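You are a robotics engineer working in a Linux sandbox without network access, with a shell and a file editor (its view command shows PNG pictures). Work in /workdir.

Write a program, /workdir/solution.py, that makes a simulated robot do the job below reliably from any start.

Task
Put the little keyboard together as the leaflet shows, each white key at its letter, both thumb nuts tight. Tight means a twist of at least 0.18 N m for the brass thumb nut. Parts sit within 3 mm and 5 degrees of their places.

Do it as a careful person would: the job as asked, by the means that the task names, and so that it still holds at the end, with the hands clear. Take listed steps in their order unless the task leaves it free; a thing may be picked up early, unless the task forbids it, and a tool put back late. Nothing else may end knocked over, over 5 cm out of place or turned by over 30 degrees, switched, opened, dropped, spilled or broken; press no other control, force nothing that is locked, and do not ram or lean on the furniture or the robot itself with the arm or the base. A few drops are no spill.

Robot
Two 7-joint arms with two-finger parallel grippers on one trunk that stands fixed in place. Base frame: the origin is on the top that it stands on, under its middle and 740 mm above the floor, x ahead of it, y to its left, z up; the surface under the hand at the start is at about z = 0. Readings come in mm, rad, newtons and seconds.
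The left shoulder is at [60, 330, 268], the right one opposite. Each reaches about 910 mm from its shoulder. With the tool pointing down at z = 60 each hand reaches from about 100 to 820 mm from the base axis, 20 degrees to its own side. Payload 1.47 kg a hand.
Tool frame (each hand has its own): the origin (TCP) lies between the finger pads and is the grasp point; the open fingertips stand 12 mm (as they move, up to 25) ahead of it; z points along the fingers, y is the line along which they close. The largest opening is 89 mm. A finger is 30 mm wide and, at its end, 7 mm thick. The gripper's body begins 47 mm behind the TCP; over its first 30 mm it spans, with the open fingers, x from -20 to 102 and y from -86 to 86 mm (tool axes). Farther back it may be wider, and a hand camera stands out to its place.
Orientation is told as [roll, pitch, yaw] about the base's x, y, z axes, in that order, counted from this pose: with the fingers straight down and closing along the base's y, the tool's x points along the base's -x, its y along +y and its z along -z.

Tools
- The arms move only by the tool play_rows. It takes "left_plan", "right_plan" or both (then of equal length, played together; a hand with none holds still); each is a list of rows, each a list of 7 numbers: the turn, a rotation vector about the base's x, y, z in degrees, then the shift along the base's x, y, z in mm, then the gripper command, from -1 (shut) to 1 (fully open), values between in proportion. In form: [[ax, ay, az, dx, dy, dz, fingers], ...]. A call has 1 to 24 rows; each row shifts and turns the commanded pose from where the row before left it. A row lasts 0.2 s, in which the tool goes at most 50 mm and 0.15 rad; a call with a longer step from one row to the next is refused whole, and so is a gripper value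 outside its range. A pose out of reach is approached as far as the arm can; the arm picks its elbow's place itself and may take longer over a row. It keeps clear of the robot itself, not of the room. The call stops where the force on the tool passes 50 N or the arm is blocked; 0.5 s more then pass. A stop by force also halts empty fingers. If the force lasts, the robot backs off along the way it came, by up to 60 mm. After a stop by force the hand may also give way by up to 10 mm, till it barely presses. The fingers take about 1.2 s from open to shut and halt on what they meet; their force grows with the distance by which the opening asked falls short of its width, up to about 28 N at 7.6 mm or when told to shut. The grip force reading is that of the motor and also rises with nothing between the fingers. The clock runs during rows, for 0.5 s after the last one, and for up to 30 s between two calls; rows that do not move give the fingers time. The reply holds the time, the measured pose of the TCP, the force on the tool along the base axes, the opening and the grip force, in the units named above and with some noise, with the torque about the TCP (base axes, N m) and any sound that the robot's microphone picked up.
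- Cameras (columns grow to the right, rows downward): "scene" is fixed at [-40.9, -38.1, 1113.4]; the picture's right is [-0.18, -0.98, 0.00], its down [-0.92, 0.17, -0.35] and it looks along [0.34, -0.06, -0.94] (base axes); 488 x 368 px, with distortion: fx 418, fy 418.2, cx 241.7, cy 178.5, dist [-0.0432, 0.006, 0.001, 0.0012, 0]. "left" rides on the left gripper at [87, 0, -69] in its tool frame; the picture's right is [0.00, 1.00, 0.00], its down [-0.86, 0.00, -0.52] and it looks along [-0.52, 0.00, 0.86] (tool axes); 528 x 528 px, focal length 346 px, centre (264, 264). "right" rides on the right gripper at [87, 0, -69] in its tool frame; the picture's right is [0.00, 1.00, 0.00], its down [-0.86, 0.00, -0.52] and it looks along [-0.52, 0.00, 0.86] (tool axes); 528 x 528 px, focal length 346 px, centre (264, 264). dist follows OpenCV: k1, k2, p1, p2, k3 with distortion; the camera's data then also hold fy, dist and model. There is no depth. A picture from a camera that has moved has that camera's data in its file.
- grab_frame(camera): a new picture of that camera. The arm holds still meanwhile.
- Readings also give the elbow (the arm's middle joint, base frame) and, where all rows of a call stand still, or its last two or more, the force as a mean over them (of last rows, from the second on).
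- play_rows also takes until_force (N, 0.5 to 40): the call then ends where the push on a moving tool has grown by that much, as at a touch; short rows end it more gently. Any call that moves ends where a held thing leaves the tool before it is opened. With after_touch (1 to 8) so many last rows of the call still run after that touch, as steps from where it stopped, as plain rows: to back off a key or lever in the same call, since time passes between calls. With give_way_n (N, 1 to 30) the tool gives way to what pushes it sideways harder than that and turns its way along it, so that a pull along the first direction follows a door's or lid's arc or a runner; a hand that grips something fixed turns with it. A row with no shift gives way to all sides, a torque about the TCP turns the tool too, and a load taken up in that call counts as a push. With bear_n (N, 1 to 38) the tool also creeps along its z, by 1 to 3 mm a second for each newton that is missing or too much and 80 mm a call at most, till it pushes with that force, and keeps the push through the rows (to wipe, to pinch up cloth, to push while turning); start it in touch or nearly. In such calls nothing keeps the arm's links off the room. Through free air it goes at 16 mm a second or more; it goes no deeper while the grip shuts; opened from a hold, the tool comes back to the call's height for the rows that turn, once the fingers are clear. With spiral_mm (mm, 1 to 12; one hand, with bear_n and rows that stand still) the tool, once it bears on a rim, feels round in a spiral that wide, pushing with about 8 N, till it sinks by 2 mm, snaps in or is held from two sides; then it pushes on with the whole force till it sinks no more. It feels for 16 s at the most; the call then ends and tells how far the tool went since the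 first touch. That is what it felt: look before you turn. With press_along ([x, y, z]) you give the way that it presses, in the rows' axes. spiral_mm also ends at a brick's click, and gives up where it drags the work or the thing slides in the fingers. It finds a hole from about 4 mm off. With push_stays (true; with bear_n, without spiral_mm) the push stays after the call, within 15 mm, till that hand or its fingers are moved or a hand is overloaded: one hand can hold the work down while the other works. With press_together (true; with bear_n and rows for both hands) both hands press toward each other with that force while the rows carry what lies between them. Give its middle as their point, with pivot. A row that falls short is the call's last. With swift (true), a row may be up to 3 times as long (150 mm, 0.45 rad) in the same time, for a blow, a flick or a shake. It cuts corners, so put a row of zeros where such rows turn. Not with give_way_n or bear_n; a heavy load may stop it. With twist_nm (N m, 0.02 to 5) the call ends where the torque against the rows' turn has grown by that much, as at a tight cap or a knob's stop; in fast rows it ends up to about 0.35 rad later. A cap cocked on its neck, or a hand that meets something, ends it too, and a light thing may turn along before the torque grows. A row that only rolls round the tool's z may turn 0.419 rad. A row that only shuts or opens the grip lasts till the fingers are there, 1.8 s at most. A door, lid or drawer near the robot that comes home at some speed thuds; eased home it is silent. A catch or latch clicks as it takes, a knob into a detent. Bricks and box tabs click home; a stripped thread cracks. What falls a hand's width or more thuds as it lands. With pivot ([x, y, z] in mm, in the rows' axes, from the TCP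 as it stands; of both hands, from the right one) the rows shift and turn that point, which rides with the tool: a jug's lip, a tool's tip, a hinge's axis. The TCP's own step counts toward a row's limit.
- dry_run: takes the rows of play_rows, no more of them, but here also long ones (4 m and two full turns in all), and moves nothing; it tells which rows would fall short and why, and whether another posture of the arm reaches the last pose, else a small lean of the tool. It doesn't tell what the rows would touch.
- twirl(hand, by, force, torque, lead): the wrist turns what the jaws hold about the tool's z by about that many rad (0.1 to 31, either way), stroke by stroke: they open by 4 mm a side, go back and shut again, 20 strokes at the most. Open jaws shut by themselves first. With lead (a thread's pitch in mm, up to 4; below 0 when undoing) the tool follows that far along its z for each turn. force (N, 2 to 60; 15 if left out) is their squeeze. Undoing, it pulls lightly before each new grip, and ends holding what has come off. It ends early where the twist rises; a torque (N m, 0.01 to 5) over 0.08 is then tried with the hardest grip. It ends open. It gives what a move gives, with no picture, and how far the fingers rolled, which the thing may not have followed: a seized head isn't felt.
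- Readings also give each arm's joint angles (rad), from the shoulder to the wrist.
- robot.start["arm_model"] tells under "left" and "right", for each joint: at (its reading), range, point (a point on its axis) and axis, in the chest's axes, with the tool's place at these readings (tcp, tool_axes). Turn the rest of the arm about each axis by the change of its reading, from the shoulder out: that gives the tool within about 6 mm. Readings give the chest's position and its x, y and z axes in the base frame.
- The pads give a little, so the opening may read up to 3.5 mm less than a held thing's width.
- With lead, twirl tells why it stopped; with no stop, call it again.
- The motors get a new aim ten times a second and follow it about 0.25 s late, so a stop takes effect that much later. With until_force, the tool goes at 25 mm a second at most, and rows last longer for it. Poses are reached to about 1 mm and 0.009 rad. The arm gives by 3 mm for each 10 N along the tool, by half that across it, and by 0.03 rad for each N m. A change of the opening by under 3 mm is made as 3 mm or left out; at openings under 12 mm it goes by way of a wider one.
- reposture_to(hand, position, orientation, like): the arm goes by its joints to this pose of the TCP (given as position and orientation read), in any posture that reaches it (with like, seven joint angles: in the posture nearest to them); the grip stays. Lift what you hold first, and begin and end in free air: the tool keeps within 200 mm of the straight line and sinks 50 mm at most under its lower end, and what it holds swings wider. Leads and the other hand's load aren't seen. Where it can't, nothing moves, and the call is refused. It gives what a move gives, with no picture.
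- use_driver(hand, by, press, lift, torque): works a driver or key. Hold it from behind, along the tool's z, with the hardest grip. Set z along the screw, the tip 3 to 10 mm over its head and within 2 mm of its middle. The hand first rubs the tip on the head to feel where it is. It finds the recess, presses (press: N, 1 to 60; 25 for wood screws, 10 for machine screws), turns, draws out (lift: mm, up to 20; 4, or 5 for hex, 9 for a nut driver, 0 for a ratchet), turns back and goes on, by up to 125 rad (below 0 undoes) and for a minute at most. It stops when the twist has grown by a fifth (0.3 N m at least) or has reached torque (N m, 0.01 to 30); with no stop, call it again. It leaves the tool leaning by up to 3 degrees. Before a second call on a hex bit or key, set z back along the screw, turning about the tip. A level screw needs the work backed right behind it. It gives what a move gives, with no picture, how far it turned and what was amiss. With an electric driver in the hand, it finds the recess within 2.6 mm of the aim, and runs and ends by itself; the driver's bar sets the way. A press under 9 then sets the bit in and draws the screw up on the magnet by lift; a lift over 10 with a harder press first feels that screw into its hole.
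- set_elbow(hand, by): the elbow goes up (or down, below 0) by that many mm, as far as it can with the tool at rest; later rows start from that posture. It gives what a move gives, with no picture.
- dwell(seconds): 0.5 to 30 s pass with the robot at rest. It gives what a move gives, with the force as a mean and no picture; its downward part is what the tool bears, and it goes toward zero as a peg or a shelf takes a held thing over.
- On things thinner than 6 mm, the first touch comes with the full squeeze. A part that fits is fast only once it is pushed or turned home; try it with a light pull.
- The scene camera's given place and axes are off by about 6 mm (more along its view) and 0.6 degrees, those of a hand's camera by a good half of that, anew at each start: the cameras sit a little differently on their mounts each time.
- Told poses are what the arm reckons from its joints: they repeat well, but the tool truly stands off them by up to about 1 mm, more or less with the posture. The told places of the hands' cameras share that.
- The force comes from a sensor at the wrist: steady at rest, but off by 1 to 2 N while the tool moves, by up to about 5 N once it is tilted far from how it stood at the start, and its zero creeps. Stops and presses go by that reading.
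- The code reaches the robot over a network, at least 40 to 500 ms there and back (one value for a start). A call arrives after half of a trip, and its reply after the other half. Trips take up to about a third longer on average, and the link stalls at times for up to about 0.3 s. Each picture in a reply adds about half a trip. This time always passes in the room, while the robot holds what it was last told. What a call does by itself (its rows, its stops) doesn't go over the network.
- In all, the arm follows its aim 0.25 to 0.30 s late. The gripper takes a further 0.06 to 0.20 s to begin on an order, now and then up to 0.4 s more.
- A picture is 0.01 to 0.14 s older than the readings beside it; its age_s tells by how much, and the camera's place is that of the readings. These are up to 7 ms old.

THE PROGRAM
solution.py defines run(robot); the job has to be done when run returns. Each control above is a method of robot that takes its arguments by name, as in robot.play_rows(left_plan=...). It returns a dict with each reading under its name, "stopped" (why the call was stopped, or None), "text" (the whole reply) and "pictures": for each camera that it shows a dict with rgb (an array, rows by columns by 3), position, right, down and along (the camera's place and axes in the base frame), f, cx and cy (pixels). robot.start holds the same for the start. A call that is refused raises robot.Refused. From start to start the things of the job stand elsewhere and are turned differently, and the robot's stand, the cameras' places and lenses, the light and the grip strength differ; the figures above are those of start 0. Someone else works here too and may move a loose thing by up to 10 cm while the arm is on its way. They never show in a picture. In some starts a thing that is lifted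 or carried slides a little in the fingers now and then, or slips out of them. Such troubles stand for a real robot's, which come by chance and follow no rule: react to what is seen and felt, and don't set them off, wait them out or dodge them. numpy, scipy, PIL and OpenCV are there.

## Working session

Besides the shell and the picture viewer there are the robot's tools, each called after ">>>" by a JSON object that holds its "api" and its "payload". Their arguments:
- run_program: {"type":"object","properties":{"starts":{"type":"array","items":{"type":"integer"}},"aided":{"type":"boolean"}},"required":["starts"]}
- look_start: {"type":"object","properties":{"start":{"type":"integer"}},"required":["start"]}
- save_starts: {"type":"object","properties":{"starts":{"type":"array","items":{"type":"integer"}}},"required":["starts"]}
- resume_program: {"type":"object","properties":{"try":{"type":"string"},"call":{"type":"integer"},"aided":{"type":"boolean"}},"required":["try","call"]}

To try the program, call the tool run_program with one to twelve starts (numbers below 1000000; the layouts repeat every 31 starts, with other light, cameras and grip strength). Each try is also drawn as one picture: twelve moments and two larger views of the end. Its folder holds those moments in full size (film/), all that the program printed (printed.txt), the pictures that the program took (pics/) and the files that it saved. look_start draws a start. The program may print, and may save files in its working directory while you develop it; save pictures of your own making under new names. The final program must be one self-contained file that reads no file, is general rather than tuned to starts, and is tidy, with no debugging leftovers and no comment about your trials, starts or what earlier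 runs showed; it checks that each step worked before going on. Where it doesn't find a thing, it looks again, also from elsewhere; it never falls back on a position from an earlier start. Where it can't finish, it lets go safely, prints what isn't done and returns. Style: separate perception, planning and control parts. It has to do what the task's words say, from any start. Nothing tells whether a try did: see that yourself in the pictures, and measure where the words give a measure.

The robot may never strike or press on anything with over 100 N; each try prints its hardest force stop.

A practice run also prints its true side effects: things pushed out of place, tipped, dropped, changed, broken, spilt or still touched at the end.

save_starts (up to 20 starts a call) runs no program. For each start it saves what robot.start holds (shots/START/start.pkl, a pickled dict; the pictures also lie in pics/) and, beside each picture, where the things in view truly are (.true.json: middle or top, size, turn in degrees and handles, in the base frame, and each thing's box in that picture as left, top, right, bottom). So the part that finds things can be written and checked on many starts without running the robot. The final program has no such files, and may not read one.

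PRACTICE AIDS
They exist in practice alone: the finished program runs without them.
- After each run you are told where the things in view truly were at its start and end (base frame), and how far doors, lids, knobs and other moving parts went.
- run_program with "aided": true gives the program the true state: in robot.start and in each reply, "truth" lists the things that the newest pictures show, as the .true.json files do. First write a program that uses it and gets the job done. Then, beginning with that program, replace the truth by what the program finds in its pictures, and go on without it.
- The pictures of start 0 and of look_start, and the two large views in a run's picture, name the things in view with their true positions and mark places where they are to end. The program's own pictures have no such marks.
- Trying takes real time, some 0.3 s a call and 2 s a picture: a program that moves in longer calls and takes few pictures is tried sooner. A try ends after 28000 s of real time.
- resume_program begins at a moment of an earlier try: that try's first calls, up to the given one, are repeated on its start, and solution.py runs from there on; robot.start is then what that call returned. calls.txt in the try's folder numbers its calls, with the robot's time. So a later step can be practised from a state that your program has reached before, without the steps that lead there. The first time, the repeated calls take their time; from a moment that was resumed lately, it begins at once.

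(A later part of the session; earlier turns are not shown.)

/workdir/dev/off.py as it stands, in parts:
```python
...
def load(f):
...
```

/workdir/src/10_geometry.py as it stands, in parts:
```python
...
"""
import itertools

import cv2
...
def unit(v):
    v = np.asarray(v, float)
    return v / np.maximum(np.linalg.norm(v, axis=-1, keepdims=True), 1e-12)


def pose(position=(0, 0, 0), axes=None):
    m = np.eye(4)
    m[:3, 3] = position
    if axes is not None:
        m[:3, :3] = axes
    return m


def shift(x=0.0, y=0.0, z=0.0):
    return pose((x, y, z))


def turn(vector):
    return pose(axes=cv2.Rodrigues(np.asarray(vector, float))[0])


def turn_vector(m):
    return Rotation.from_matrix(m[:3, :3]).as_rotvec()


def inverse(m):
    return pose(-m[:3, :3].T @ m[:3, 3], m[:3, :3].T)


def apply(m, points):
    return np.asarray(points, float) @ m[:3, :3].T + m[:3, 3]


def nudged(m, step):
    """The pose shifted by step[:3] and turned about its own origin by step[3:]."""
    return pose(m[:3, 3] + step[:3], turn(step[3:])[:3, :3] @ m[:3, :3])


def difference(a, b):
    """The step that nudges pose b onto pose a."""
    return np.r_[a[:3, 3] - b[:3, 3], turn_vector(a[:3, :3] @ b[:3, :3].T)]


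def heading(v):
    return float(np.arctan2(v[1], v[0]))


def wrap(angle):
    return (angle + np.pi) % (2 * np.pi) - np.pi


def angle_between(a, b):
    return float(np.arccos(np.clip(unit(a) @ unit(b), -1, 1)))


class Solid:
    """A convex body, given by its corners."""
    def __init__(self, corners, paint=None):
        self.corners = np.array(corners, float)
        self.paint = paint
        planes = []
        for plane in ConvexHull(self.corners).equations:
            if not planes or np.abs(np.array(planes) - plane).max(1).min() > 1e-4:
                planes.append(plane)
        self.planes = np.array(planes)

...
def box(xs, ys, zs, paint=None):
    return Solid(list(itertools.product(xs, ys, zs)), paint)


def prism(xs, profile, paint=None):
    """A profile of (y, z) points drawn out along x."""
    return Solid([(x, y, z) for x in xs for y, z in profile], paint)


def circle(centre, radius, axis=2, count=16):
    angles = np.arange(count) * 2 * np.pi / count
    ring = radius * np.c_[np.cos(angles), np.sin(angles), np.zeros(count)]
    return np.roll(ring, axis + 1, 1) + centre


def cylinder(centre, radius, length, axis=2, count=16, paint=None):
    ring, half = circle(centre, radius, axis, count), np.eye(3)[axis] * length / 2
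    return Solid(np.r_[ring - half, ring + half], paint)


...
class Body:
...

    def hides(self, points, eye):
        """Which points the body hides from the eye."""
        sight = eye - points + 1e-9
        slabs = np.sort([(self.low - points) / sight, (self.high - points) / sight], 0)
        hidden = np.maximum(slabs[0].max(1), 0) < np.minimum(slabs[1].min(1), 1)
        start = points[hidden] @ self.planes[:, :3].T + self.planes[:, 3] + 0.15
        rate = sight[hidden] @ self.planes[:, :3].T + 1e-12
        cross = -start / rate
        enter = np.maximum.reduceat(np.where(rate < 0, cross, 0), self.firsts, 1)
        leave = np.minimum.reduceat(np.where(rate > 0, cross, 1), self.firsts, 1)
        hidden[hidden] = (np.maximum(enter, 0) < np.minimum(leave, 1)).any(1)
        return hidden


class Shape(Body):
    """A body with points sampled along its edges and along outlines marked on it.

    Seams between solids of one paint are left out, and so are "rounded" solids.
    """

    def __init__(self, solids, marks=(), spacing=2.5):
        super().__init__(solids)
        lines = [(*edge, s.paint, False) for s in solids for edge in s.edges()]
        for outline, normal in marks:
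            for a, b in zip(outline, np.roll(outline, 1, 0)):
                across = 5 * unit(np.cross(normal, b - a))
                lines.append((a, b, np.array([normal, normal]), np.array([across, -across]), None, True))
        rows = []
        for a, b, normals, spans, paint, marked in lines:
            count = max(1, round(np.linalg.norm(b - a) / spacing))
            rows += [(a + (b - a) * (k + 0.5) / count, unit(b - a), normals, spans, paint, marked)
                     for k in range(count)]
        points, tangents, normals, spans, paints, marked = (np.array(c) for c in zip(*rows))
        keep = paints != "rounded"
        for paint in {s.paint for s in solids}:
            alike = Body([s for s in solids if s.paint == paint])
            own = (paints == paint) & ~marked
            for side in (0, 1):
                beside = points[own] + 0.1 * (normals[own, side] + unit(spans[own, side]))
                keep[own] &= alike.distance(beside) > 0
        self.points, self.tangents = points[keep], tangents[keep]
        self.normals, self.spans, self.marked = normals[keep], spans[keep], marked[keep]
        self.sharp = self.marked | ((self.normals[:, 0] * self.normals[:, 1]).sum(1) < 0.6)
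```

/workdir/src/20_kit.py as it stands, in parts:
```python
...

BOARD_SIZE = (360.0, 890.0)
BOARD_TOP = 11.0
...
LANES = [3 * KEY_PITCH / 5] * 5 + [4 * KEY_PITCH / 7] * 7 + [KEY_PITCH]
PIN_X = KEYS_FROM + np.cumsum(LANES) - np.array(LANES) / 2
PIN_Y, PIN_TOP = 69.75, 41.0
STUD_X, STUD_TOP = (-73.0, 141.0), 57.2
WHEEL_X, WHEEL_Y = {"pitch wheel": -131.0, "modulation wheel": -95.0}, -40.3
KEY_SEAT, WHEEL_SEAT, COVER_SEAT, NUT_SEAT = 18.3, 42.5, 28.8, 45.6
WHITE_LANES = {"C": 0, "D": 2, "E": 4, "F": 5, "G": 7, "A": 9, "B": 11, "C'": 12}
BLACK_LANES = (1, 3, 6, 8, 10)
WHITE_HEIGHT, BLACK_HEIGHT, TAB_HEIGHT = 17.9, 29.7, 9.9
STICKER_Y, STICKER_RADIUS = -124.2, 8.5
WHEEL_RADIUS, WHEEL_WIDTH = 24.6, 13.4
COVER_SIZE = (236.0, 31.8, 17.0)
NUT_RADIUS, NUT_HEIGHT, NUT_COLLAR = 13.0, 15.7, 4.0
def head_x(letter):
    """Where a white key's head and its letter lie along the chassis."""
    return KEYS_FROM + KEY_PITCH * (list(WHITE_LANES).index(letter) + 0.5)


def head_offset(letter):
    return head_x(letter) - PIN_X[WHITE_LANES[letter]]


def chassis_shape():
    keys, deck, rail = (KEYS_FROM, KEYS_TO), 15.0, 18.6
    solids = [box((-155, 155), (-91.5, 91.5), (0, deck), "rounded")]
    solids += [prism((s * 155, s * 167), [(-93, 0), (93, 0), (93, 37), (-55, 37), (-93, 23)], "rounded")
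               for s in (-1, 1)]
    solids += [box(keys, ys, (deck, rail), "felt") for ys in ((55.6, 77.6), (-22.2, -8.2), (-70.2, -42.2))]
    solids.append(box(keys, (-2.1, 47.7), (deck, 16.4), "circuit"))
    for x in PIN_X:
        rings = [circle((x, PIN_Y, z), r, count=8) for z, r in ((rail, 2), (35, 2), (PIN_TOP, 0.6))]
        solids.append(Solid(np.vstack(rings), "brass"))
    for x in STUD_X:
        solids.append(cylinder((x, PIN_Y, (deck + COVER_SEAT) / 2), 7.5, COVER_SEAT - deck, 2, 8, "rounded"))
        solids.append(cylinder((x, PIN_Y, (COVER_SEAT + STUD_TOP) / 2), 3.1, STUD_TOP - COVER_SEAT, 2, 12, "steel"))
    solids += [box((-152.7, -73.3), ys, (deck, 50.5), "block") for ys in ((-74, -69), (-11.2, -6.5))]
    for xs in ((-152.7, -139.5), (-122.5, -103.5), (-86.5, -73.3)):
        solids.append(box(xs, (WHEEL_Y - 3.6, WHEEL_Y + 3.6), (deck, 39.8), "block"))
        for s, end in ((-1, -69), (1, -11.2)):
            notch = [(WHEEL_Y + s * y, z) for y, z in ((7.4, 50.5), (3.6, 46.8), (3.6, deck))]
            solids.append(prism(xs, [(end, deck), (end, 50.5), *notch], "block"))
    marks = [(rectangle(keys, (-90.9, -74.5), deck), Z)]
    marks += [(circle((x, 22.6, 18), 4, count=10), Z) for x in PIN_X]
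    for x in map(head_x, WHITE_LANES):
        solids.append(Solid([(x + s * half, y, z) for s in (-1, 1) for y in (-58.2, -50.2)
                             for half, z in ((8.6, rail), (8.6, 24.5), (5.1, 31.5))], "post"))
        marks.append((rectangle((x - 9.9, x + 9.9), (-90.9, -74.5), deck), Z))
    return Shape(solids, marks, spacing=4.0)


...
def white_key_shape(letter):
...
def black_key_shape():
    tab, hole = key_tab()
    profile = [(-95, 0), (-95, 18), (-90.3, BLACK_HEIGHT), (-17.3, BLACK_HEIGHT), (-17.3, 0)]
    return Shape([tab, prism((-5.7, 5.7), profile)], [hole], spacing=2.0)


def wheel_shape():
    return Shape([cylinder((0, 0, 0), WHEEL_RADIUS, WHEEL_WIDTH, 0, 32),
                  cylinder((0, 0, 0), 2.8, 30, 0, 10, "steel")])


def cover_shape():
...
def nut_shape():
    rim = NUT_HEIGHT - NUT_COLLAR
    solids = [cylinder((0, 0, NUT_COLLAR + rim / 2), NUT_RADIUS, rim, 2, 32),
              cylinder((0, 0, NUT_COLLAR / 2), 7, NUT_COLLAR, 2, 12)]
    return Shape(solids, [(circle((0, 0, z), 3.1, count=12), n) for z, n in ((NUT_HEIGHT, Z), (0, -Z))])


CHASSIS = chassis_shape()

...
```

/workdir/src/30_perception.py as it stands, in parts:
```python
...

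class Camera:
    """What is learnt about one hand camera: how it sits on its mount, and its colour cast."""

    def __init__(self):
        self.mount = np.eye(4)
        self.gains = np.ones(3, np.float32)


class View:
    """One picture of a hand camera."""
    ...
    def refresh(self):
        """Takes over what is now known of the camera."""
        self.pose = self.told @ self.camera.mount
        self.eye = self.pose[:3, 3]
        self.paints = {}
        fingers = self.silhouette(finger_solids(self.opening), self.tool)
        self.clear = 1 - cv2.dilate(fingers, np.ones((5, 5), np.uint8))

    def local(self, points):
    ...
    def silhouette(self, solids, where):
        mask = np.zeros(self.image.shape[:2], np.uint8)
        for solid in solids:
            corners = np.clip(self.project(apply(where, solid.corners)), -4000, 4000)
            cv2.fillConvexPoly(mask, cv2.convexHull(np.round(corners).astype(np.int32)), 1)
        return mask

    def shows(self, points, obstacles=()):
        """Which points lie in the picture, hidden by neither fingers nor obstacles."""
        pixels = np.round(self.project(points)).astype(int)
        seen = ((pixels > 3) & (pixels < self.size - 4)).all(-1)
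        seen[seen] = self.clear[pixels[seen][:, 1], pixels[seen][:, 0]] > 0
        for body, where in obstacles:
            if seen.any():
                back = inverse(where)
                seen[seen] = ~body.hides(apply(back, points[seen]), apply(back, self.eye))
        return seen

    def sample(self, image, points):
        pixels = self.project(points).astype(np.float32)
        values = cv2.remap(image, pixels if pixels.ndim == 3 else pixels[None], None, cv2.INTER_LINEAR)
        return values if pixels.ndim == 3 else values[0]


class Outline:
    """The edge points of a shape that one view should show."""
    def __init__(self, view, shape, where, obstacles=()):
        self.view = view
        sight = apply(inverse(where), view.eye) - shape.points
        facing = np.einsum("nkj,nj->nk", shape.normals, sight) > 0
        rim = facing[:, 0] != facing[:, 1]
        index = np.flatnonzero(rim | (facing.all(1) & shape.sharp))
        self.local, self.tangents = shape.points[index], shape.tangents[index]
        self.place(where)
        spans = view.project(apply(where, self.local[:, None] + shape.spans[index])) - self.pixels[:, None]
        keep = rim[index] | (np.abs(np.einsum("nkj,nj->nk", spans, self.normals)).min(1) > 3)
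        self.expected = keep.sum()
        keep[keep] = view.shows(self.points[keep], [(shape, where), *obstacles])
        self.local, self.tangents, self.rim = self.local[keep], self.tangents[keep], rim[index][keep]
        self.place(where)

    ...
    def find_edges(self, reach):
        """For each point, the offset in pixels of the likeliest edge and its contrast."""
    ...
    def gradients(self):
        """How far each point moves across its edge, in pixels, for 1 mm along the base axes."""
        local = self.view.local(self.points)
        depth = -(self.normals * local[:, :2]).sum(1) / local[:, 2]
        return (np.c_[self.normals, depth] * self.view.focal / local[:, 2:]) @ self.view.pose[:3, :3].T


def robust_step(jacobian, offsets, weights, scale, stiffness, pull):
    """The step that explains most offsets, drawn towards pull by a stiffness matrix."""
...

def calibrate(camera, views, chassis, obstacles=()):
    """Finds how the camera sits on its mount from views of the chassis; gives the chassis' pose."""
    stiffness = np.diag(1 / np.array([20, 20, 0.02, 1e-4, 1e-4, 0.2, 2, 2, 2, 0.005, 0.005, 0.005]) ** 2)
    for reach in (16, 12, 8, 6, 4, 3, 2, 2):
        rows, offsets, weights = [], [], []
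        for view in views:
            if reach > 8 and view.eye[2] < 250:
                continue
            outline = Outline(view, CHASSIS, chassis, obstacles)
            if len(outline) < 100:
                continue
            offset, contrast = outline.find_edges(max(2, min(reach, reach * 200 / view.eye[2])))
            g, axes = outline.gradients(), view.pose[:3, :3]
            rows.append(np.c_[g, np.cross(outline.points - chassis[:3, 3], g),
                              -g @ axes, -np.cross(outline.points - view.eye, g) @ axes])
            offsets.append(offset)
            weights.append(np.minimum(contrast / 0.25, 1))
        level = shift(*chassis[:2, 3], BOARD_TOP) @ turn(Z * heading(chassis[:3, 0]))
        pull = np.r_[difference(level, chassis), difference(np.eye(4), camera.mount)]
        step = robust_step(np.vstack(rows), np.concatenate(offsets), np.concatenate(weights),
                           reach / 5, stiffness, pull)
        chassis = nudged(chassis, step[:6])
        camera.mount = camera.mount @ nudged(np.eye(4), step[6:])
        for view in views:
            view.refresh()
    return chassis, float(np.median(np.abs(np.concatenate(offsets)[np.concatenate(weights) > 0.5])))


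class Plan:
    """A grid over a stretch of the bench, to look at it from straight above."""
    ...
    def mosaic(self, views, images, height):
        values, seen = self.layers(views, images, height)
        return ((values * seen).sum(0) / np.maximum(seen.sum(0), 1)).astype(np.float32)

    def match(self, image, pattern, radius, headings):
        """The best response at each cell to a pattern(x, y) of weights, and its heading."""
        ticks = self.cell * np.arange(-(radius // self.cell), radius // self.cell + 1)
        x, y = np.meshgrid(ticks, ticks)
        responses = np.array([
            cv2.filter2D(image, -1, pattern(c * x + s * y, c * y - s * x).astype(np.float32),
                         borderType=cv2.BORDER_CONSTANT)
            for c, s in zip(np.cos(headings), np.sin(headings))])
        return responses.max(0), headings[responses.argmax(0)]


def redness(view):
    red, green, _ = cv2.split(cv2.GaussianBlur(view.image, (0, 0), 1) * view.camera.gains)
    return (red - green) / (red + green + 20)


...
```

```bash
cd /workdir
python3 - <<'E'
import re
p='/workdir/src/10_geometry.py'; s=open(p).read()
s=s.replace("import itertools\n","import functools\nimport itertools\n")
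a=s.index("    def hides(self, points, eye):"); b=s.index("class Shape(Body):")
s=s[:a]+'''    def leaves(self, points, rays):
        """At what share of its length each ray last leaves the body; 0 where it misses."""
        rays = rays + 1e-9
        slabs = np.sort([(self.low - points) / rays, (self.high - points) / rays], 0)
        near = np.maximum(slabs[0].max(1), 0) < np.minimum(slabs[1].min(1), 1)
        shares = np.zeros(len(points))
        if near.any():
            start = points[near] @ self.planes[:, :3].T + self.planes[:, 3] + 0.15
            rate = rays[near] @ self.planes[:, :3].T + 1e-12
            cross = -start / rate
            enter = np.maximum.reduceat(np.where(rate < 0, cross, 0), self.firsts, 1).clip(0, None)
            leave = np.minimum.reduceat(np.where(rate > 0, cross, 1), self.firsts, 1).clip(None, 1)
            shares[near] = np.where(enter < leave, leave, 0).max(1)
        return shares


'''+s[b:]
s=s.replace("        super().__init__(solids)\n        lines =","        super().__init__(solids)\n        self.marks = marks\n        lines =")
s+='''

def joined(placed, spacing):
    """One shape made of several (shape, pose) pairs."""
    return Shape([Solid(apply(where, s.corners), s.paint) for shape, where in placed for s in shape.solids],
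                 [(apply(where, line), where[:3, :3] @ normal)
                  for shape, where in placed for line, normal in shape.marks], spacing)


def gap(first, second, horizon=30.0):
    """The distance between two lists of (shape, pose) pairs, as far as it is below a horizon."""
    least = horizon
    for pair in itertools.product(first, second):
        for (body, place), (other, where) in (pair, pair[::-1]):
            points = apply(inverse(place) @ where, np.r_[other.corners, other.points])
            points = points[((points > body.low - least) & (points < body.high + least)).all(1)]
            if len(points):
                least = min(least, body.distance(points).min())
    return least
'''
open(p,'w').write(s)

p='/workdir/src/20_kit.py'; s=open(p).read()
a=s.index("CHASSIS = chassis_shape()")
s=s[:a]+'''def surroundings_shape():
    """The board with its rack, the bench under it and the leaflet behind it, in the board's frame."""
    depth, width = np.array(BOARD_SIZE) / 2
    leaflet = [(depth + x, y, z) for x, z in ((24, 0), (160, 270), (200, 270), (200, 0)) for y in (-195, 240)]
    return Shape([box((-depth, depth), (-width, width), (0, BOARD_TOP)),
                  box((-60, -18), (-300, -195), (BOARD_TOP, BOARD_TOP + 4)),
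                  box((-900, 900), (-1200, 1200), (-300, 0), "rounded"), Solid(leaflet)], spacing=8.0)


CHASSIS, SURROUNDINGS = chassis_shape(), surroundings_shape()
SHOULDERS = np.array([(60.0, 330.0), (60.0, -330.0)])
STAND = Shape([cylinder((*place, 160), 66, 320) for place in SHOULDERS] + [cylinder((10, 0, 500), 50, 1000)],
              spacing=25.0)

# The hand, in its tool frame.
FULL_OPENING = 89.0
CAMERA_PLACE, CAMERA_SLANT = np.array([87.0, 0.0, -69.0]), 0.543


def fingertip(opening):
    """How far the fingertips stand ahead of the TCP; they swing on 55 mm links."""
    return np.sqrt(55 ** 2 - (35.5 - (FULL_OPENING - opening) / 2) ** 2) - 30


@functools.lru_cache(maxsize=None)
def finger_solids(opening):
    half, tip = opening / 2, fingertip(opening)
    outlines = [(15, [(half, tip), (half + 7, tip), (half + 7, tip - 40), (half, tip - 40)]),
                (15, [(half, tip - 15), (half + 11, tip - 17), (half + 11, tip - 41), (half, tip - 41)]),
                (17, [(half + 4, tip - 40), (half + 17, tip - 40), (half + 42, tip - 72),
                      (45, -100), (10, -80), (half + 1, tip - 52)])]
    return [prism((-width, width), [(s * y, z) for y, z in outline])
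            for s in (-1, 1) for width, outline in outlines]


@functools.lru_cache(maxsize=None)
def hand_shape(narrow, wide):
    """The room that the hand takes up while its fingers move between two openings."""
    fingers = [Solid(np.r_[a.corners, b.corners]) for a, b in zip(finger_solids(narrow), finger_solids(wide))]
    return Shape(fingers + [box((-20, 20), (-45, 45), (-80, -47)), box((-40, 40), (-52, 52), (-150, -77)),
                            box((-68, -40), (-25, 25), (-140, -85)), box((20, 110), (-30, 30), (-125, -47)),
                            cylinder((0, 0, -225), 50, 150, 2, 8)], spacing=6.0)


class Grip:
    """A way to hold a part: where the fingertips end, where they point, and the camera's side."""

    def __init__(self, tips, along, camera_side, width, cost=0.0, lean=0.0, seats=False):
        tips = np.array(tips) - 12 * abs(np.sin(lean)) * along
        axes = np.c_[camera_side, np.cross(along, camera_side), along]
        self.tool = pose(tips, axes) @ turn(Y * lean) @ shift(z=-fingertip(width))
        self.along, self.width, self.cost, self.seats = along, round(width, 1), cost + abs(lean), seats


def spare_grips(tips, along, across, width, cost=0.5):
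    """Grips that serve to move a part or to turn it over, though not to seat it."""
    return [Grip(tips, along, side * across, width, cost, lean)
            for side in (1, -1) for lean in (0, -0.35, 0.35, -0.7, 0.7)]


def turns(axis, count):
    return [turn(axis * 2 * np.pi * k / count) for k in range(count)]


class Part:
    """One loose piece of the kit, and what is known of it.

    paint, footprints: its colour, and the lengths and widths of the patch that it may show from above
    rests: the ways in which it may lie when that patch runs along x
    symmetries: the turns that leave it as it is
    entry: how high over its seat it first meets the chassis
    """

    letter, axis = None, None
    symmetries = [np.eye(4)]

    def __init__(self, name, shape, seat):
        self.name, self.shape, self.seat = name, shape, seat
        self.pose, self.last_seen, self.seated = None, None, None

    def misfit(self, where):
        """How far a pose in the chassis' frame is from the seat: distance and angle."""
        distance = np.linalg.norm(apply(where, self.shape.middle) - apply(self.seat, self.shape.middle))
        if self.axis is not None:
            return distance, min(angle_between((where @ s)[:3, :3] @ self.axis, self.axis) for s in self.symmetries)
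        return distance, min(np.linalg.norm(turn_vector(where @ s)) for s in self.symmetries)


class WhiteKey(Part):
    paint, footprints, entry = "white", [(146, 18)], PIN_TOP - KEY_SEAT
    rests = [turn(Z * np.pi / 2) @ way @ roll for roll in turns(Y, 8) for way in turns(Z, 2)]

    def __init__(self, letter):
        lane = WHITE_LANES[letter]
        super().__init__(f"white key {letter}", white_key_shape(letter), shift(PIN_X[lane], PIN_Y, KEY_SEAT))
        self.letter, tail = letter, LANES[lane] - 1
        self.grips = [Grip((0, y, WHITE_HEIGHT - depth), -Z, Y, tail, abs(y + 68) / 100 + (12 - depth) / 40, seats=True)
                      for y in (-76, -68, -56, -40) for depth in (12, 8)]
        for y in (-68, -40):
            self.grips += spare_grips((0, y, 7), -Z, Y, tail) + spare_grips((0, y, 11), Z, Y, tail)
        for side in (-1, 1):
            self.grips += spare_grips((head_offset(letter), -118, WHITE_HEIGHT / 2), side * X, Y, WHITE_HEIGHT)


class BlackKey(Part):
    paint, footprints, entry = "black", [(100, 15), (90, 30)], PIN_TOP - KEY_SEAT
    rests = [turn(Z * np.pi / 2) @ way @ roll for roll in turns(Y, 4) for way in turns(Z, 2)]

    def __init__(self, number, lane):
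        super().__init__(f"black key {number}", black_key_shape(), shift(PIN_X[lane], PIN_Y, KEY_SEAT))
        self.grips = [Grip((0, y, BLACK_HEIGHT - 10), -Z, Y, BLACK_WIDTH, abs(y + 56) / 100, seats=True)
                      for y in (-76, -66, -56, -46, -36)]
        for y in (-78, -56, -36):
            self.grips += spare_grips((0, y, 15), -Z, Y, BLACK_WIDTH, 0.5 + abs(y + 56) / 100)
        self.grips += spare_grips((0, -36, 12), Z, Y, BLACK_WIDTH)
        for side in (-1, 1):
            self.grips += spare_grips((side * 2.5, -80, BLACK_HEIGHT / 2), side * X, Y, BLACK_HEIGHT)
            self.grips += spare_grips((side * 2.5, -32, BLACK_HEIGHT / 2), side * X, Y, BLACK_HEIGHT, 0.7)


class Wheel(Part):
    footprints, entry, axis = [(42, 42)], BLOCK_TOP + WHEEL_RADIUS - WHEEL_SEAT, X
    rests = turns(Z, 12)[:6] + [way @ turn(Y * 1.25) for way in turns(Z, 4)]
    symmetries = [way @ roll for way in turns(Z, 2) for roll in turns(X, 24)]

    def __init__(self, name, paint, x):
        super().__init__(name, wheel_shape(), shift(x, WHEEL_Y, WHEEL_SEAT))
        self.paint = paint
        self.grips = [Grip((0, 0, 10), -Z, Y, WHEEL_WIDTH, seats=True)]
        self.grips += spare_grips((-4, 0, 0), -X, Z, 2 * WHEEL_RADIUS)


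class Cover(Part):
    paint, footprints, entry = "red", [(236, 30)], STUD_TOP - COVER_SEAT
    rests, symmetries = turns(X, 4), turns(Z, 2)

    def __init__(self):
        super().__init__("hinge cover", cover_shape(), shift(np.mean(STUD_X), PIN_Y, COVER_SEAT))
        _, width, height = COVER_SIZE
        self.grips = [Grip((x, 0, height - 11), -Z, X, width, x / 100, seats=True) for x in (26, 45)]
        for x in (0, 45):
            self.grips += spare_grips((x, 0, height - 11), -Z, X, width, 0.5 + x / 100)
        self.grips += spare_grips((25, 0, 11), Z, X, width)
        for side in (-1, 1):
            self.grips += spare_grips((25, 0, height / 2), side * Y, X, height)


class Nut(Part):
    paint, footprints, entry, axis = "brass", [(26, 26)], STUD_TOP - NUT_SEAT, Z
    rests = turns(X, 2) + [way @ turn(X * np.pi / 2) for way in turns(Z, 8)]
    symmetries = turns(Z, 12)

    def __init__(self, number, x):
        super().__init__(f"thumb nut {number}", nut_shape(), shift(x, PIN_Y, NUT_SEAT))
        self.grips = [Grip((0, 0, NUT_HEIGHT - depth), -Z, X, 2 * NUT_RADIUS, (10 - depth) / 10, seats=True)
                      for depth in (10, 7)]
        self.grips += spare_grips((0, 0, NUT_HEIGHT - 10), -Z, X, 2 * NUT_RADIUS)


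def kit():
    """The parts, in the order of the leaflet."""
    return ([WhiteKey(letter) for letter in WHITE_LANES]
            + [BlackKey(k + 1, lane) for k, lane in enumerate(BLACK_LANES)]
            + [Wheel("pitch wheel", "orange", WHEEL_X[0]), Wheel("modulation wheel", "grey", WHEEL_X[1]), Cover()]
            + [Nut(k + 1, x) for k, x in enumerate(STUD_X)])
'''
s=s.replace('WHEEL_X, WHEEL_Y = {"pitch wheel": -131.0, "modulation wheel": -95.0}, -40.3','WHEEL_X, WHEEL_Y, BLOCK_TOP = (-131.0, -95.0), -40.3, 50.5')
s=s.replace("WHITE_HEIGHT, BLACK_HEIGHT, TAB_HEIGHT = 17.9, 29.7, 9.9","WHITE_HEIGHT, BLACK_HEIGHT, BLACK_WIDTH, TAB_HEIGHT = 17.9, 29.7, 11.4, 9.9")
s=s.replace("(deck, 50.5)","(deck, BLOCK_TOP)").replace("(7.4, 50.5)","(7.4, BLOCK_TOP)").replace("(end, 50.5)","(end, BLOCK_TOP)")
s=s.replace("prism((-5.7, 5.7), profile)","prism((-BLACK_WIDTH / 2, BLACK_WIDTH / 2), profile)")
s=s.replace("BOARD_SIZE = (360.0, 890.0)","BOARD_SIZE = (360.0, 900.0)")
open(p,'w').write(s)

p='/workdir/src/10_geometry.py'; s=open(p).read()
s=s.replace('''        self.corners = np.array(corners, float)
        self.paint = paint
        planes = []
        for plane in ConvexHull(self.corners).equations:''','''        hull = ConvexHull(np.array(corners, float))
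        self.corners, self.paint = hull.points[hull.vertices], paint
        planes = []
        for plane in hull.equations:''')
open(p,'w').write(s)

p='/workdir/src/30_perception.py'; s=open(p).read()
s=s.replace('''

class Camera:
    """What is learnt about one hand camera: how it sits on its mount, and its colour cast."""

    def __init__(self):
        self.mount = np.eye(4)
        self.gains = np.ones(3, np.float32)
''','''
# For each paint: the middle and spread of log(red / green) and log(blue / green), and its brightness.
PAINTS = {
    "white": ((0.0, 0.0), (0.11, 0.12), (85, 300)),
    "grey": ((0.0, 0.03), (0.11, 0.12), (55, 300)),
    "black": ((0.07, 0.0), (0.16, 0.2), (-20, 70)),
    "red": ((0.75, -0.12), (0.45, 0.28), (15, 300)),
    "orange": ((0.68, -1.0), (0.35, 0.6), (40, 300)),
    "brass": ((0.16, -0.85), (0.24, 0.52), (50, 300)),
    "mat": ((-0.24, -0.14), (0.17, 0.16), (20, 200)),
}


class Camera:
    """What is learnt about one hand camera: how it sits on its mount, and how it shows colours."""

    def __init__(self):
        self.mount = np.eye(4)
        self.gains = np.ones(3, np.float32)
        self.letter_hues = None
''')
s=s.replace('''        fingers = self.silhouette(finger_solids(self.opening), self.tool)
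        self.clear = 1 - cv2.dilate(fingers, np.ones((5, 5), np.uint8))
''','''        hand = self.silhouette(finger_solids(round(self.opening)), self.tool)
        hand[-30:] = 1
        self.clear = 1 - cv2.dilate(hand, np.ones((5, 5), np.uint8))

    def balanced(self):
        return cv2.GaussianBlur(self.image, (0, 0), 0.8) * self.camera.gains

    def paint(self, name):
        """How much each pixel looks like a paint, or like the sticker of a letter."""
        if name not in self.paints:
            colours = self.balanced()
            if name in WHITE_LANES:
                hue, saturation, value = cv2.split(cv2.cvtColor(colours, cv2.COLOR_RGB2HSV))
                nearest = np.abs(wrap(np.radians(hue[..., None] - self.camera.letter_hues))).argmin(2)
                likeness = (nearest == list(WHITE_LANES).index(name)) & (value > 70)
                likeness &= saturation > np.where((hue > 12) & (hue < 70), 0.42, 0.17)
            else:
                middle, spread, (darkest, brightest) = PAINTS[name]
                chroma = np.log((colours[..., ::2] + 8) / (colours[..., 1:2] + 8))
                chroma[self.image.min(2) > 235] = 0
                light = colours.mean(2)
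                likeness = (np.clip(np.minimum(light - darkest, brightest - light) / 20 + 0.5, 0, 1)
                            / (1 + (((chroma - middle) / spread) ** 2).sum(2) ** 3))
            self.paints[name] = likeness.astype(np.float32)
        return self.paints[name]

    def scale(self, point):
        """Pixels for each mm at a point."""
        return self.focal / max(np.linalg.norm(point - self.eye), 60)
''')
s=s.replace('''                back = inverse(where)
                seen[seen] = ~body.hides(apply(back, points[seen]), apply(back, self.eye))''','''                back = inverse(where)
                starts = apply(back, points[seen])
                seen[seen] = body.leaves(starts, apply(back, self.eye) - starts) == 0''')
s=s.replace('''        self.local, self.tangents, self.rim = self.local[keep], self.tangents[keep], rim[index][keep]
''','''        self.local, self.tangents = self.local[keep], self.tangents[keep]
        self.weights = np.where((rim | shape.marked)[index][keep], 1, 0.4)
''')
s=s.replace('''    red, green, _ = cv2.split(cv2.GaussianBlur(view.image, (0, 0), 1) * view.camera.gains)''','''    red, green, _ = cv2.split(view.balanced())''')
s=s.replace('''def calibrate(camera''','''def fit(shape, where, views, obstacles, slack, reaches, axes=np.eye(3)):
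    """Moves a shape onto the edges in the views, looking for them within shrinking reaches (mm).

    slack tells how far it may well shift along and turn about the given axes.
    """
    frame = np.kron(np.eye(2), axes)
    stiffness = frame @ np.diag(3 / np.array(slack) ** 2) @ frame.T
    start = centred = where @ pose(shape.middle)
    for reach in reaches:
        rows, offsets, weights, spans = [], [], [], []
        for view in views:
            outline = Outline(view, shape, where, obstacles)
            if len(outline) < 10:
                continue
            spans.append(max(2.0, reach * view.scale(outline.points.mean(0))))
            offset, contrast = outline.find_edges(spans[-1])
            g = outline.gradients()
            rows.append(np.c_[g, np.cross(outline.points - centred[:3, 3], g)])
            offsets.append(offset)
            weights.append(np.minimum(contrast / 0.2, 1) * outline.weights)
        if not rows:
            break
        centred = nudged(centred, robust_step(np.vstack(rows), np.concatenate(offsets), np.concatenate(weights),
                                              np.mean(spans) / 4, stiffness, difference(start, centred)))
        where = centred @ pose(-shape.middle)
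    return where


def support(shape, where, views, obstacles):
    """The share of the shape's visible edges that the views bear out."""
    found, sought = 0.0, 5.0
    for view in views:
        outline = Outline(view, shape, where, obstacles)
        if len(outline):
            tolerance = 0.6 + 0.3 * view.scale(outline.points.mean(0))
            offset, contrast = outline.find_edges(2 * tolerance)
            found += outline.weights @ (np.minimum(contrast / 0.11, 1) ** 2 / (1 + (offset / tolerance) ** 4))
            sought += outline.weights.sum()
    return found / sought


def learn_colours(camera, views, chassis):
    """Takes the white of the chassis' guide posts, and the letters' hues from its label."""
    def colours(points):
        points = apply(chassis, points)
        return np.vstack([v.sample(v.image, points)[v.shows(points, [(CHASSIS, chassis)])] for v in views])

    white = colours([(head_x(letter) + x, -54.2, 31.5) for letter in WHITE_LANES for x in (-2, 0, 2)])
    white = white[white.max(1) <= max(235, np.percentile(white.max(1), 25))]
    camera.gains = np.median(white[:, 1:2] / white, 0)
    labels = [np.median(colours([(head_x(letter) + x, y, 15) for x in (-7.5, 7.5) for y in range(-88, -76, 2)]), 0)
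              for letter in WHITE_LANES]
    camera.letter_hues = cv2.cvtColor(np.array([labels]) * camera.gains, cv2.COLOR_RGB2HSV)[0, :, 0]
    for view in views:
        view.refresh()


def calibrate(camera''')
s+='''

def find_board(views):
    """The pose of the board, from its green mat."""
    def mat(x, y):
        beyond = np.maximum(np.abs(x) - BOARD_SIZE[0] / 2, np.abs(y) - BOARD_SIZE[1] / 2) + 3
        return np.where(beyond < 0, 1.0, -1.0 * (beyond < 20))

    plan = Plan((100, -900), (750, 900), 3)
    image = plan.mosaic(views, [v.paint("mat") for v in views], BOARD_TOP)
    response, headings = plan.match(image, mat, 520, np.radians(np.arange(-10, 10.5, 1)))
    best = np.unravel_index(response.argmax(), response.shape)
    return pose(plan.points[best]) @ turn(Z * headings[best])


def patch_pattern(length, width):
    """Weights that answer to a patch of a size with little of its paint around it."""
    def pattern(x, y):
        if length == width:
            beyond = np.hypot(x, y) - width / 2
        else:
            beyond = np.maximum(np.abs(x) - length / 2, np.abs(y) - width / 2)
        inside, around = np.clip(0.5 - beyond / 2, 0, 1), np.clip(3 - np.abs(beyond - 7) / 2, 0, 1)
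        return inside / inside.sum() - 0.9 * around / around.sum()
    return pattern


def paint_share(part, where, views, obstacles):
    """How well the colours in the views agree with a part at a pose, from 0 to 1."""
    points = apply(where, part.shape.middle + 0.8 * (part.shape.points - part.shape.middle))
    points = points[part.shape.distance(apply(inverse(where), points)) < 0]
    shown = [(view, view.shows(points, obstacles)) for view in views]
    share = max([view.sample(view.paint(part.paint), points[seen]).mean()
                 for view, seen in shown if seen.sum() > 8], default=0.0)
    if part.letter is None:
        return share
    centre = np.array([head_offset(part.letter), STICKER_Y, WHITE_HEIGHT])
    ring = apply(where, circle(centre, STICKER_RADIUS - 2))
    facing = [view for view in views if unit(view.eye - ring[0]) @ where[:3, 2] > 0.35]
    if not facing:
        ring = circle(apply(where, centre - Z * WHITE_HEIGHT / 2) + Z * WHITE_HEIGHT / 2, STICKER_RADIUS - 3)
    looks = [view for view in facing or views if view.shows(ring, obstacles).all()]
    votes = {letter: np.mean([view.sample(view.paint(letter), ring).mean() for view in looks] or [0])
             for letter in WHITE_LANES}
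    letter = max(votes, key=votes.get)
    if votes[letter] > 0.25:
        return share * (letter == part.letter and bool(facing))
    return share * (not facing or not looks)


class Bench:
    """What is known of where the things are."""

    LOOSE_SLACK = (20, 20, 4, 0.15, 0.15, 0.5)
    BELIEVABLE = 0.55

    def __init__(self):
        self.parts = kit()
        self.board = self.chassis = None
        self.assembly = CHASSIS

    def things(self, but=None):
        """The assembly and the loose parts, as (shape, pose) pairs."""
        return [(self.assembly, self.chassis)] + [(p.shape, p.pose) for p in self.parts
                                                   if p.pose is not None and p is not but]

    def things_near(self, point, but=None):
        return [(shape, where) for shape, where in self.things(but)
                if shape.distance(apply(inverse(where), [point]))[0] < 110]

    def obstacles(self, but=None):
        return self.things(but) + [(SURROUNDINGS, self.board), (STAND, np.eye(4))]

    def set_seated(self, part, where):
        """Counts a part to the assembly, at a pose in the chassis' frame, or with None no longer."""
        part.seated, part.pose = where, None
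        self.assembly = joined([(CHASSIS, np.eye(4))] + [(p.shape, p.seated) for p in self.parts
                                                         if p.seated is not None], 4.0)

    def board_margin(self, points):
        """How far points lie within the board's edge."""
        return (np.array(BOARD_SIZE) / 2 - np.abs(apply(inverse(self.board), points)[..., :2])).min(-1)

    def settled(self, part, where):
        """The pose let down onto the bench, the board or the assembly; a long part may tip lengthwise."""
        points, middle = apply(where, part.shape.points), apply(where, part.shape.middle)
        feet = apply(inverse(self.chassis), points * (1, 1, 0))
        ground = np.maximum(BOARD_TOP * (self.board_margin(points) > 3),
                            100 * self.assembly.leaves(feet, np.zeros_like(feet) + 100 * Z))
        along = unit(where[:3, np.argmax(part.shape.high - part.shape.low)] * (1, 1, 0))
        slopes = np.linspace(-0.4, 0.4, 81) if part.axis is None else np.zeros(1)
        lifts = (ground - points[:, 2] - np.outer(slopes, (points - middle) @ along)).max(1)
        tipped = turn(np.cross(along, Z) * slopes[lifts.argmin()])
        return pose(middle + Z * lifts.min()) @ tipped @ pose(-middle) @ where

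    def patches(self, part, views, plan, count):
        """The likeliest unclaimed patches of the part's paint, as poses on the bench."""
        on_chassis = (np.abs(apply(inverse(self.chassis), plan.points)[..., :2]) < CHASSIS.high[:2]).all(-1)
        ground = BOARD_TOP * (self.board_margin(plan.points) > 0) + 22.0 * on_chassis
        height = cv2.GaussianBlur(ground, (0, 0), 10 / plan.cell) + 0.6 * np.ptp(part.shape.corners[:, 2])
        claimed = self.things(part)[1:] + [(p.shape, self.chassis @ p.seated)
                                           for p in self.parts if p.seated is not None]
        free = [1 - cv2.dilate(sum((v.silhouette(shape.solids, where) for shape, where in claimed), 0 * v.clear),
                               np.ones((3, 3), np.uint8)).clip(0, 1) for v in views]
        image = plan.mosaic(views, [v.paint(part.paint) * f for v, f in zip(views, free)], height)
        headings = np.radians(np.arange(0, 180, 3) if part.axis is None else [0])
        matches = [plan.match(image, patch_pattern(*size), size[0] / 2 + 16, headings) for size in part.footprints]
        response, bearing = np.take_along_axis(np.array(matches), np.argmax(matches, 0)[None, :1], 0)[0]
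        if part.letter:
            sticker = plan.mosaic(views, [v.paint(part.letter) * f for v, f in zip(views, free)], height + 7)
            sticker = cv2.dilate(cv2.GaussianBlur(sticker, (0, 0), 4 / plan.cell), np.ones((5, 5), np.uint8))
        found = []
        while len(found) < 12 and response.max() > 0.15:
            best = np.unravel_index(response.argmax(), response.shape)
            patch, merit = pose(plan.points[best]) @ turn(Z * bearing[best]), response[best]
            if part.letter:
                ends = apply(patch, np.outer((-1, 1), X) * (STICKER_Y - part.shape.middle[1]))
                merit *= 1 + 3 * plan.read(sticker, ends).max()
            found.append((merit * (0.7 if on_chassis[best] else 1), patch))
            local = np.abs(apply(inverse(patch), plan.points))
            response[(local[..., 0] < 0.7 * part.footprints[0][0]) & (local[..., 1] < part.footprints[0][1])] = 0
        return [patch for _, patch in sorted(found, key=lambda f: -f[0])[:count]]

    def tested(self, part, guess, views, reaches):
        """A guess fitted to the views: how believable it is, and the pose."""
        near = self.things_near(apply(guess, part.shape.middle), part)
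        where = fit(part.shape, guess, views, near, self.LOOSE_SLACK, reaches)
        if part.axis is not None and abs(where[2, :3] @ part.axis) < 0.99:
            up, spoke = where[2, :3], np.roll(part.axis, 2)
            where = where @ turn(part.axis * np.arctan2(np.cross(spoke, up) @ part.axis, spoke @ up))
        sunk = -gap([(part.shape, where)], self.obstacles(part), 0.0)
        return (support(part.shape, where, views, near) * min(1, paint_share(part, where, views, near) / 0.5)
                - 0.05 * max(0, sunk - 3)), where

    def search(self, part, views, plan, count=3):
        """Looks for a part within a plan; tells whether it was found."""
        trials = []
        for patch in self.patches(part, views, plan, count):
            seeing = [v for v in views if v.shows(circle(patch[:3, 3] + 20 * Z, 20)).mean() > 0.7]
            seeing = sorted(seeing, key=lambda v: np.linalg.norm(v.eye - patch[:3, 3]))[:3]
            guesses = [self.settled(part, patch @ rest @ pose(-part.shape.middle)) for rest in part.rests]
            rough = sorted((self.tested(part, g, seeing, (9, 6, 4, 2)) for g in guesses), key=lambda t: -t[0])
            for _, where in rough[:3]:
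                trials += [self.tested(part, pose(patch[:3, 0] * slide) @ where, seeing, (5, 3, 2, 1))
                           for slide in (0, -6, 6)]
            if max(belief for belief, _ in trials) > 0.75:
                break
        belief, where = max(trials, key=lambda t: t[0], default=(0, None))
        part.belief, part.trials = belief, trials
        part.pose = where if belief > self.BELIEVABLE else None
        return part.pose is not None
'''
s=s.replace('''    def match(self, image, pattern''','''    def read(self, image, points):
        cells = ((points[:, :2] - self.low) / self.cell).astype(np.float32)
        return cv2.remap(image, cells[None], None, cv2.INTER_LINEAR)[0]

    def match(self, image, pattern''')
open(p,'w').write(s)
E
cat > dev/t_find.py <<'E'
exec(open('dev/off.py').read())
NM={'C':'low c',"C'":'high c'}
def err(p,truth):
    n=(NM.get(p.letter,p.letter.lower())+' white') if p.letter else {'black':'black','brass':'nut','red':'cover','orange':'pitch','grey':'modul'}[p.paint]
    c=apply(p.pose,p.shape.middle); T=[t for t in truth if t['name'].startswith(n) or (not p.letter and n in t['name'])]
    if not T: return '?'
    t=min(T,key=lambda t:np.linalg.norm(c-t['centre'])); return '%s yaw %.0f tilt %.0f/%d'%((c-t['centre']).round(1),np.degrees(wrap(2*(heading(p.pose[:3,0])-np.radians(t['yaw'])))/2),np.degrees(np.arccos(p.pose[2,2])),t['tilt'])
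if __name__=='__main__':
  for s in sys.argv[1:]:
    V,cams,ch,truth,start=load(f'runs/010_start{s}/data.pkl'); t=time.time()
    for h in cams: learn_colours(cams[h],[v for v in V if v.hand==h],ch); print(cams[h].gains.round(2),cams[h].letter_hues.round())
    S=[v for v in V if v.tag=='survey']; b=Bench(); b.chassis=ch; b.board=find_board(S); print(s,b.board[:2,3],heading(b.board[:3,0]),round(time.time()-t,1))
    plan=Plan((60,b.board[1,3]-620),(720,b.board[1,3]+620),2)
    for p in b.parts:
        t=time.time(); ok=b.search(p,S,plan); print('  %-16s %.2f %s %.1fs'%(p.name,p.belief,err(p,truth) if ok else '---',time.time()-t))
E
python3 dev/t_find.py 4
```

```text
[0.96 1.   1.1 ] [  3.  30.  51. 119. 190. 222. 269. 317.]
[0.94 1.   1.12] [  4.  30.  54. 119. 193. 225. 265. 311.]
4 [409. 150.] 0.0 0.7
  white key C      0.84 [-0.2  0.6  1.3] yaw -0 tilt 0/0 2.3s
  white key D      0.88 [0.2 0.9 0.9] yaw 0 tilt 2/0 1.4s
  white key E      0.87 [-0.   1.1  0.8] yaw 0 tilt 1/0 1.5s
  white key F      0.57 [ -14.3 -207.7    4.4] yaw 7 tilt 82/0 2.3s
  white key G      0.58 [ 23.8 210.5   7.5] yaw 9 tilt 113/0 2.4s
  white key A      0.89 [0.  0.9 0.8] yaw -0 tilt 2/0 1.5s
  white key B      0.68 [196.   79.7  11.5] yaw -38 tilt 58/0 2.4s
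  white key C'     0.46 --- 2.6s
  black key 1      0.76 [-2.4 -0.5 -0.5] yaw -2 tilt 4/0 2.1s
  black key 2      0.82 [-2.1 -1.1 -0.2] yaw -2 tilt 4/0 2.0s
  black key 3      0.74 [-1.4 -1.2  0.2] yaw -1 tilt 3/0 2.8s
  black key 4      0.71 [-0.7 -1.3 -1.4] yaw -1 tilt 1/0 2.8s
  black key 5      0.30 --- 2.8s
  pitch wheel      0.84 [-1.8  1.4  1. ] yaw -1 tilt 0/0 0.5s
  modulation wheel 0.83 [-0.8  1.   1.5] yaw -2 tilt 70/103 0.6s
  hinge cover      0.87 [-0.7  0.9 -1.4] yaw 0 tilt 6/6 1.2s
  thumb nut 1      0.78 ? 0.6s
  thumb nut 2      0.79 ? 0.4s
```

```bash
cd /workdir
cat > dev/t4.py <<'E'
exec(open('dev/off.py').read())
NM={'C':'low c',"C'":'high c'}
hsv=lambda c:cv2.cvtColor(np.float32([[c]]),cv2.COLOR_RGB2HSV)[0,0]*(1,100,1)
for s in (4,9,12,21):
    V,cams,ch,truth,start=load(f'runs/010_start{s}/data.pkl')
    for h in cams: learn_colours(cams[h],[v for v in V if v.hand==h],ch)
    o=[]
    for l in WHITE_LANES:
        t=[t for t in truth if t['name'].startswith(NM.get(l,l.lower())+' white')][0]; p=WhiteKey(l)
        T=pose(t['centre'])@turn(Z*np.radians(t['yaw']))@pose(-p.shape.middle); ring=apply(T,circle((head_offset(l),STICKER_Y,18),6))
        c=[hsv(np.median(v.sample(v.balanced(),ring),0)) for v in V if v.tag=='survey' and v.hand=='left' and v.shows(ring).all()]
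        P=apply(ch,[(head_x(l)+x,y,15) for x in(-7.5,7.5) for y in range(-88,-76,2)])
        lab=np.median(np.vstack([v.sample(v.balanced(),P)[v.shows(P,[(CHASSIS,ch)])] for v in V if v.hand=='left']),0)
        o.append('%s %s/%s'%(l,np.median(c,0).astype(int),hsv(lab).astype(int)))
    v=[v for v in V if v.hand=='left'][1]; b=v.balanced()
    print(s,*o,'white',np.median(b[(b.min(2)>150)&(b.max(2)<245)&(v.paint('white')>.5)],0).round(),'mat',hsv(np.median(b[v.paint('mat')>.5],0)).round())
E
python3 dev/t4.py | tr -s ' '
```

```text
4 C [ 1 59 161]/[ 2 70 150] D [ 27 63 180]/[ 29 76 174] E [ 51 62 173]/[ 51 73 174] F [125 46 150]/[119 50 133] G [194 63 177]/[190 69 156] A [224 61 180]/[222 63 179] B [262 47 186]/[269 44 169] C' [304 27 177]/[315 26 179] white [174. 179. 193.] mat [173. 27. 57.]
9 C [ 3 63 205]/[ 4 78 174] D [ 28 69 203]/[ 28 83 205] E [ 55 62 224]/[ 49 77 197] F [124 47 171]/[119 52 146] G [191 66 193]/[190 75 192] A [222 60 235]/[222 68 225] B [265 46 196]/[267 50 208] C' [306 28 219]/[313 30 215] white [190. 184. 178.] mat [173. 28. 77.]
12 C [ 3 67 136]/[ 2 66 153] D [ 25 68 174]/[ 28 72 174] E [ 50 67 161]/[ 50 69 173] F [119 51 126]/[121 45 129] G [193 65 156]/[192 64 146] A [223 64 152]/[223 64 160] B [267 50 139]/[271 47 147] C' [313 30 172]/[321 31 162] white [158. 161. 170.] mat [166. 26. 44.]
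21 C [ 4 69 156]/[ 5 75 163] D [ 29 71 184]/[ 30 80 184] E [ 50 71 175]/[ 51 76 186] F [123 47 151]/[118 49 141] G [192 68 183]/[191 73 172] A [222 63 180]/[222 65 207] B [265 47 183]/[267 50 195] C' [278 3 169]/[306 29 203] white [182. 175. 168.] mat [166. 28. 59.]
```

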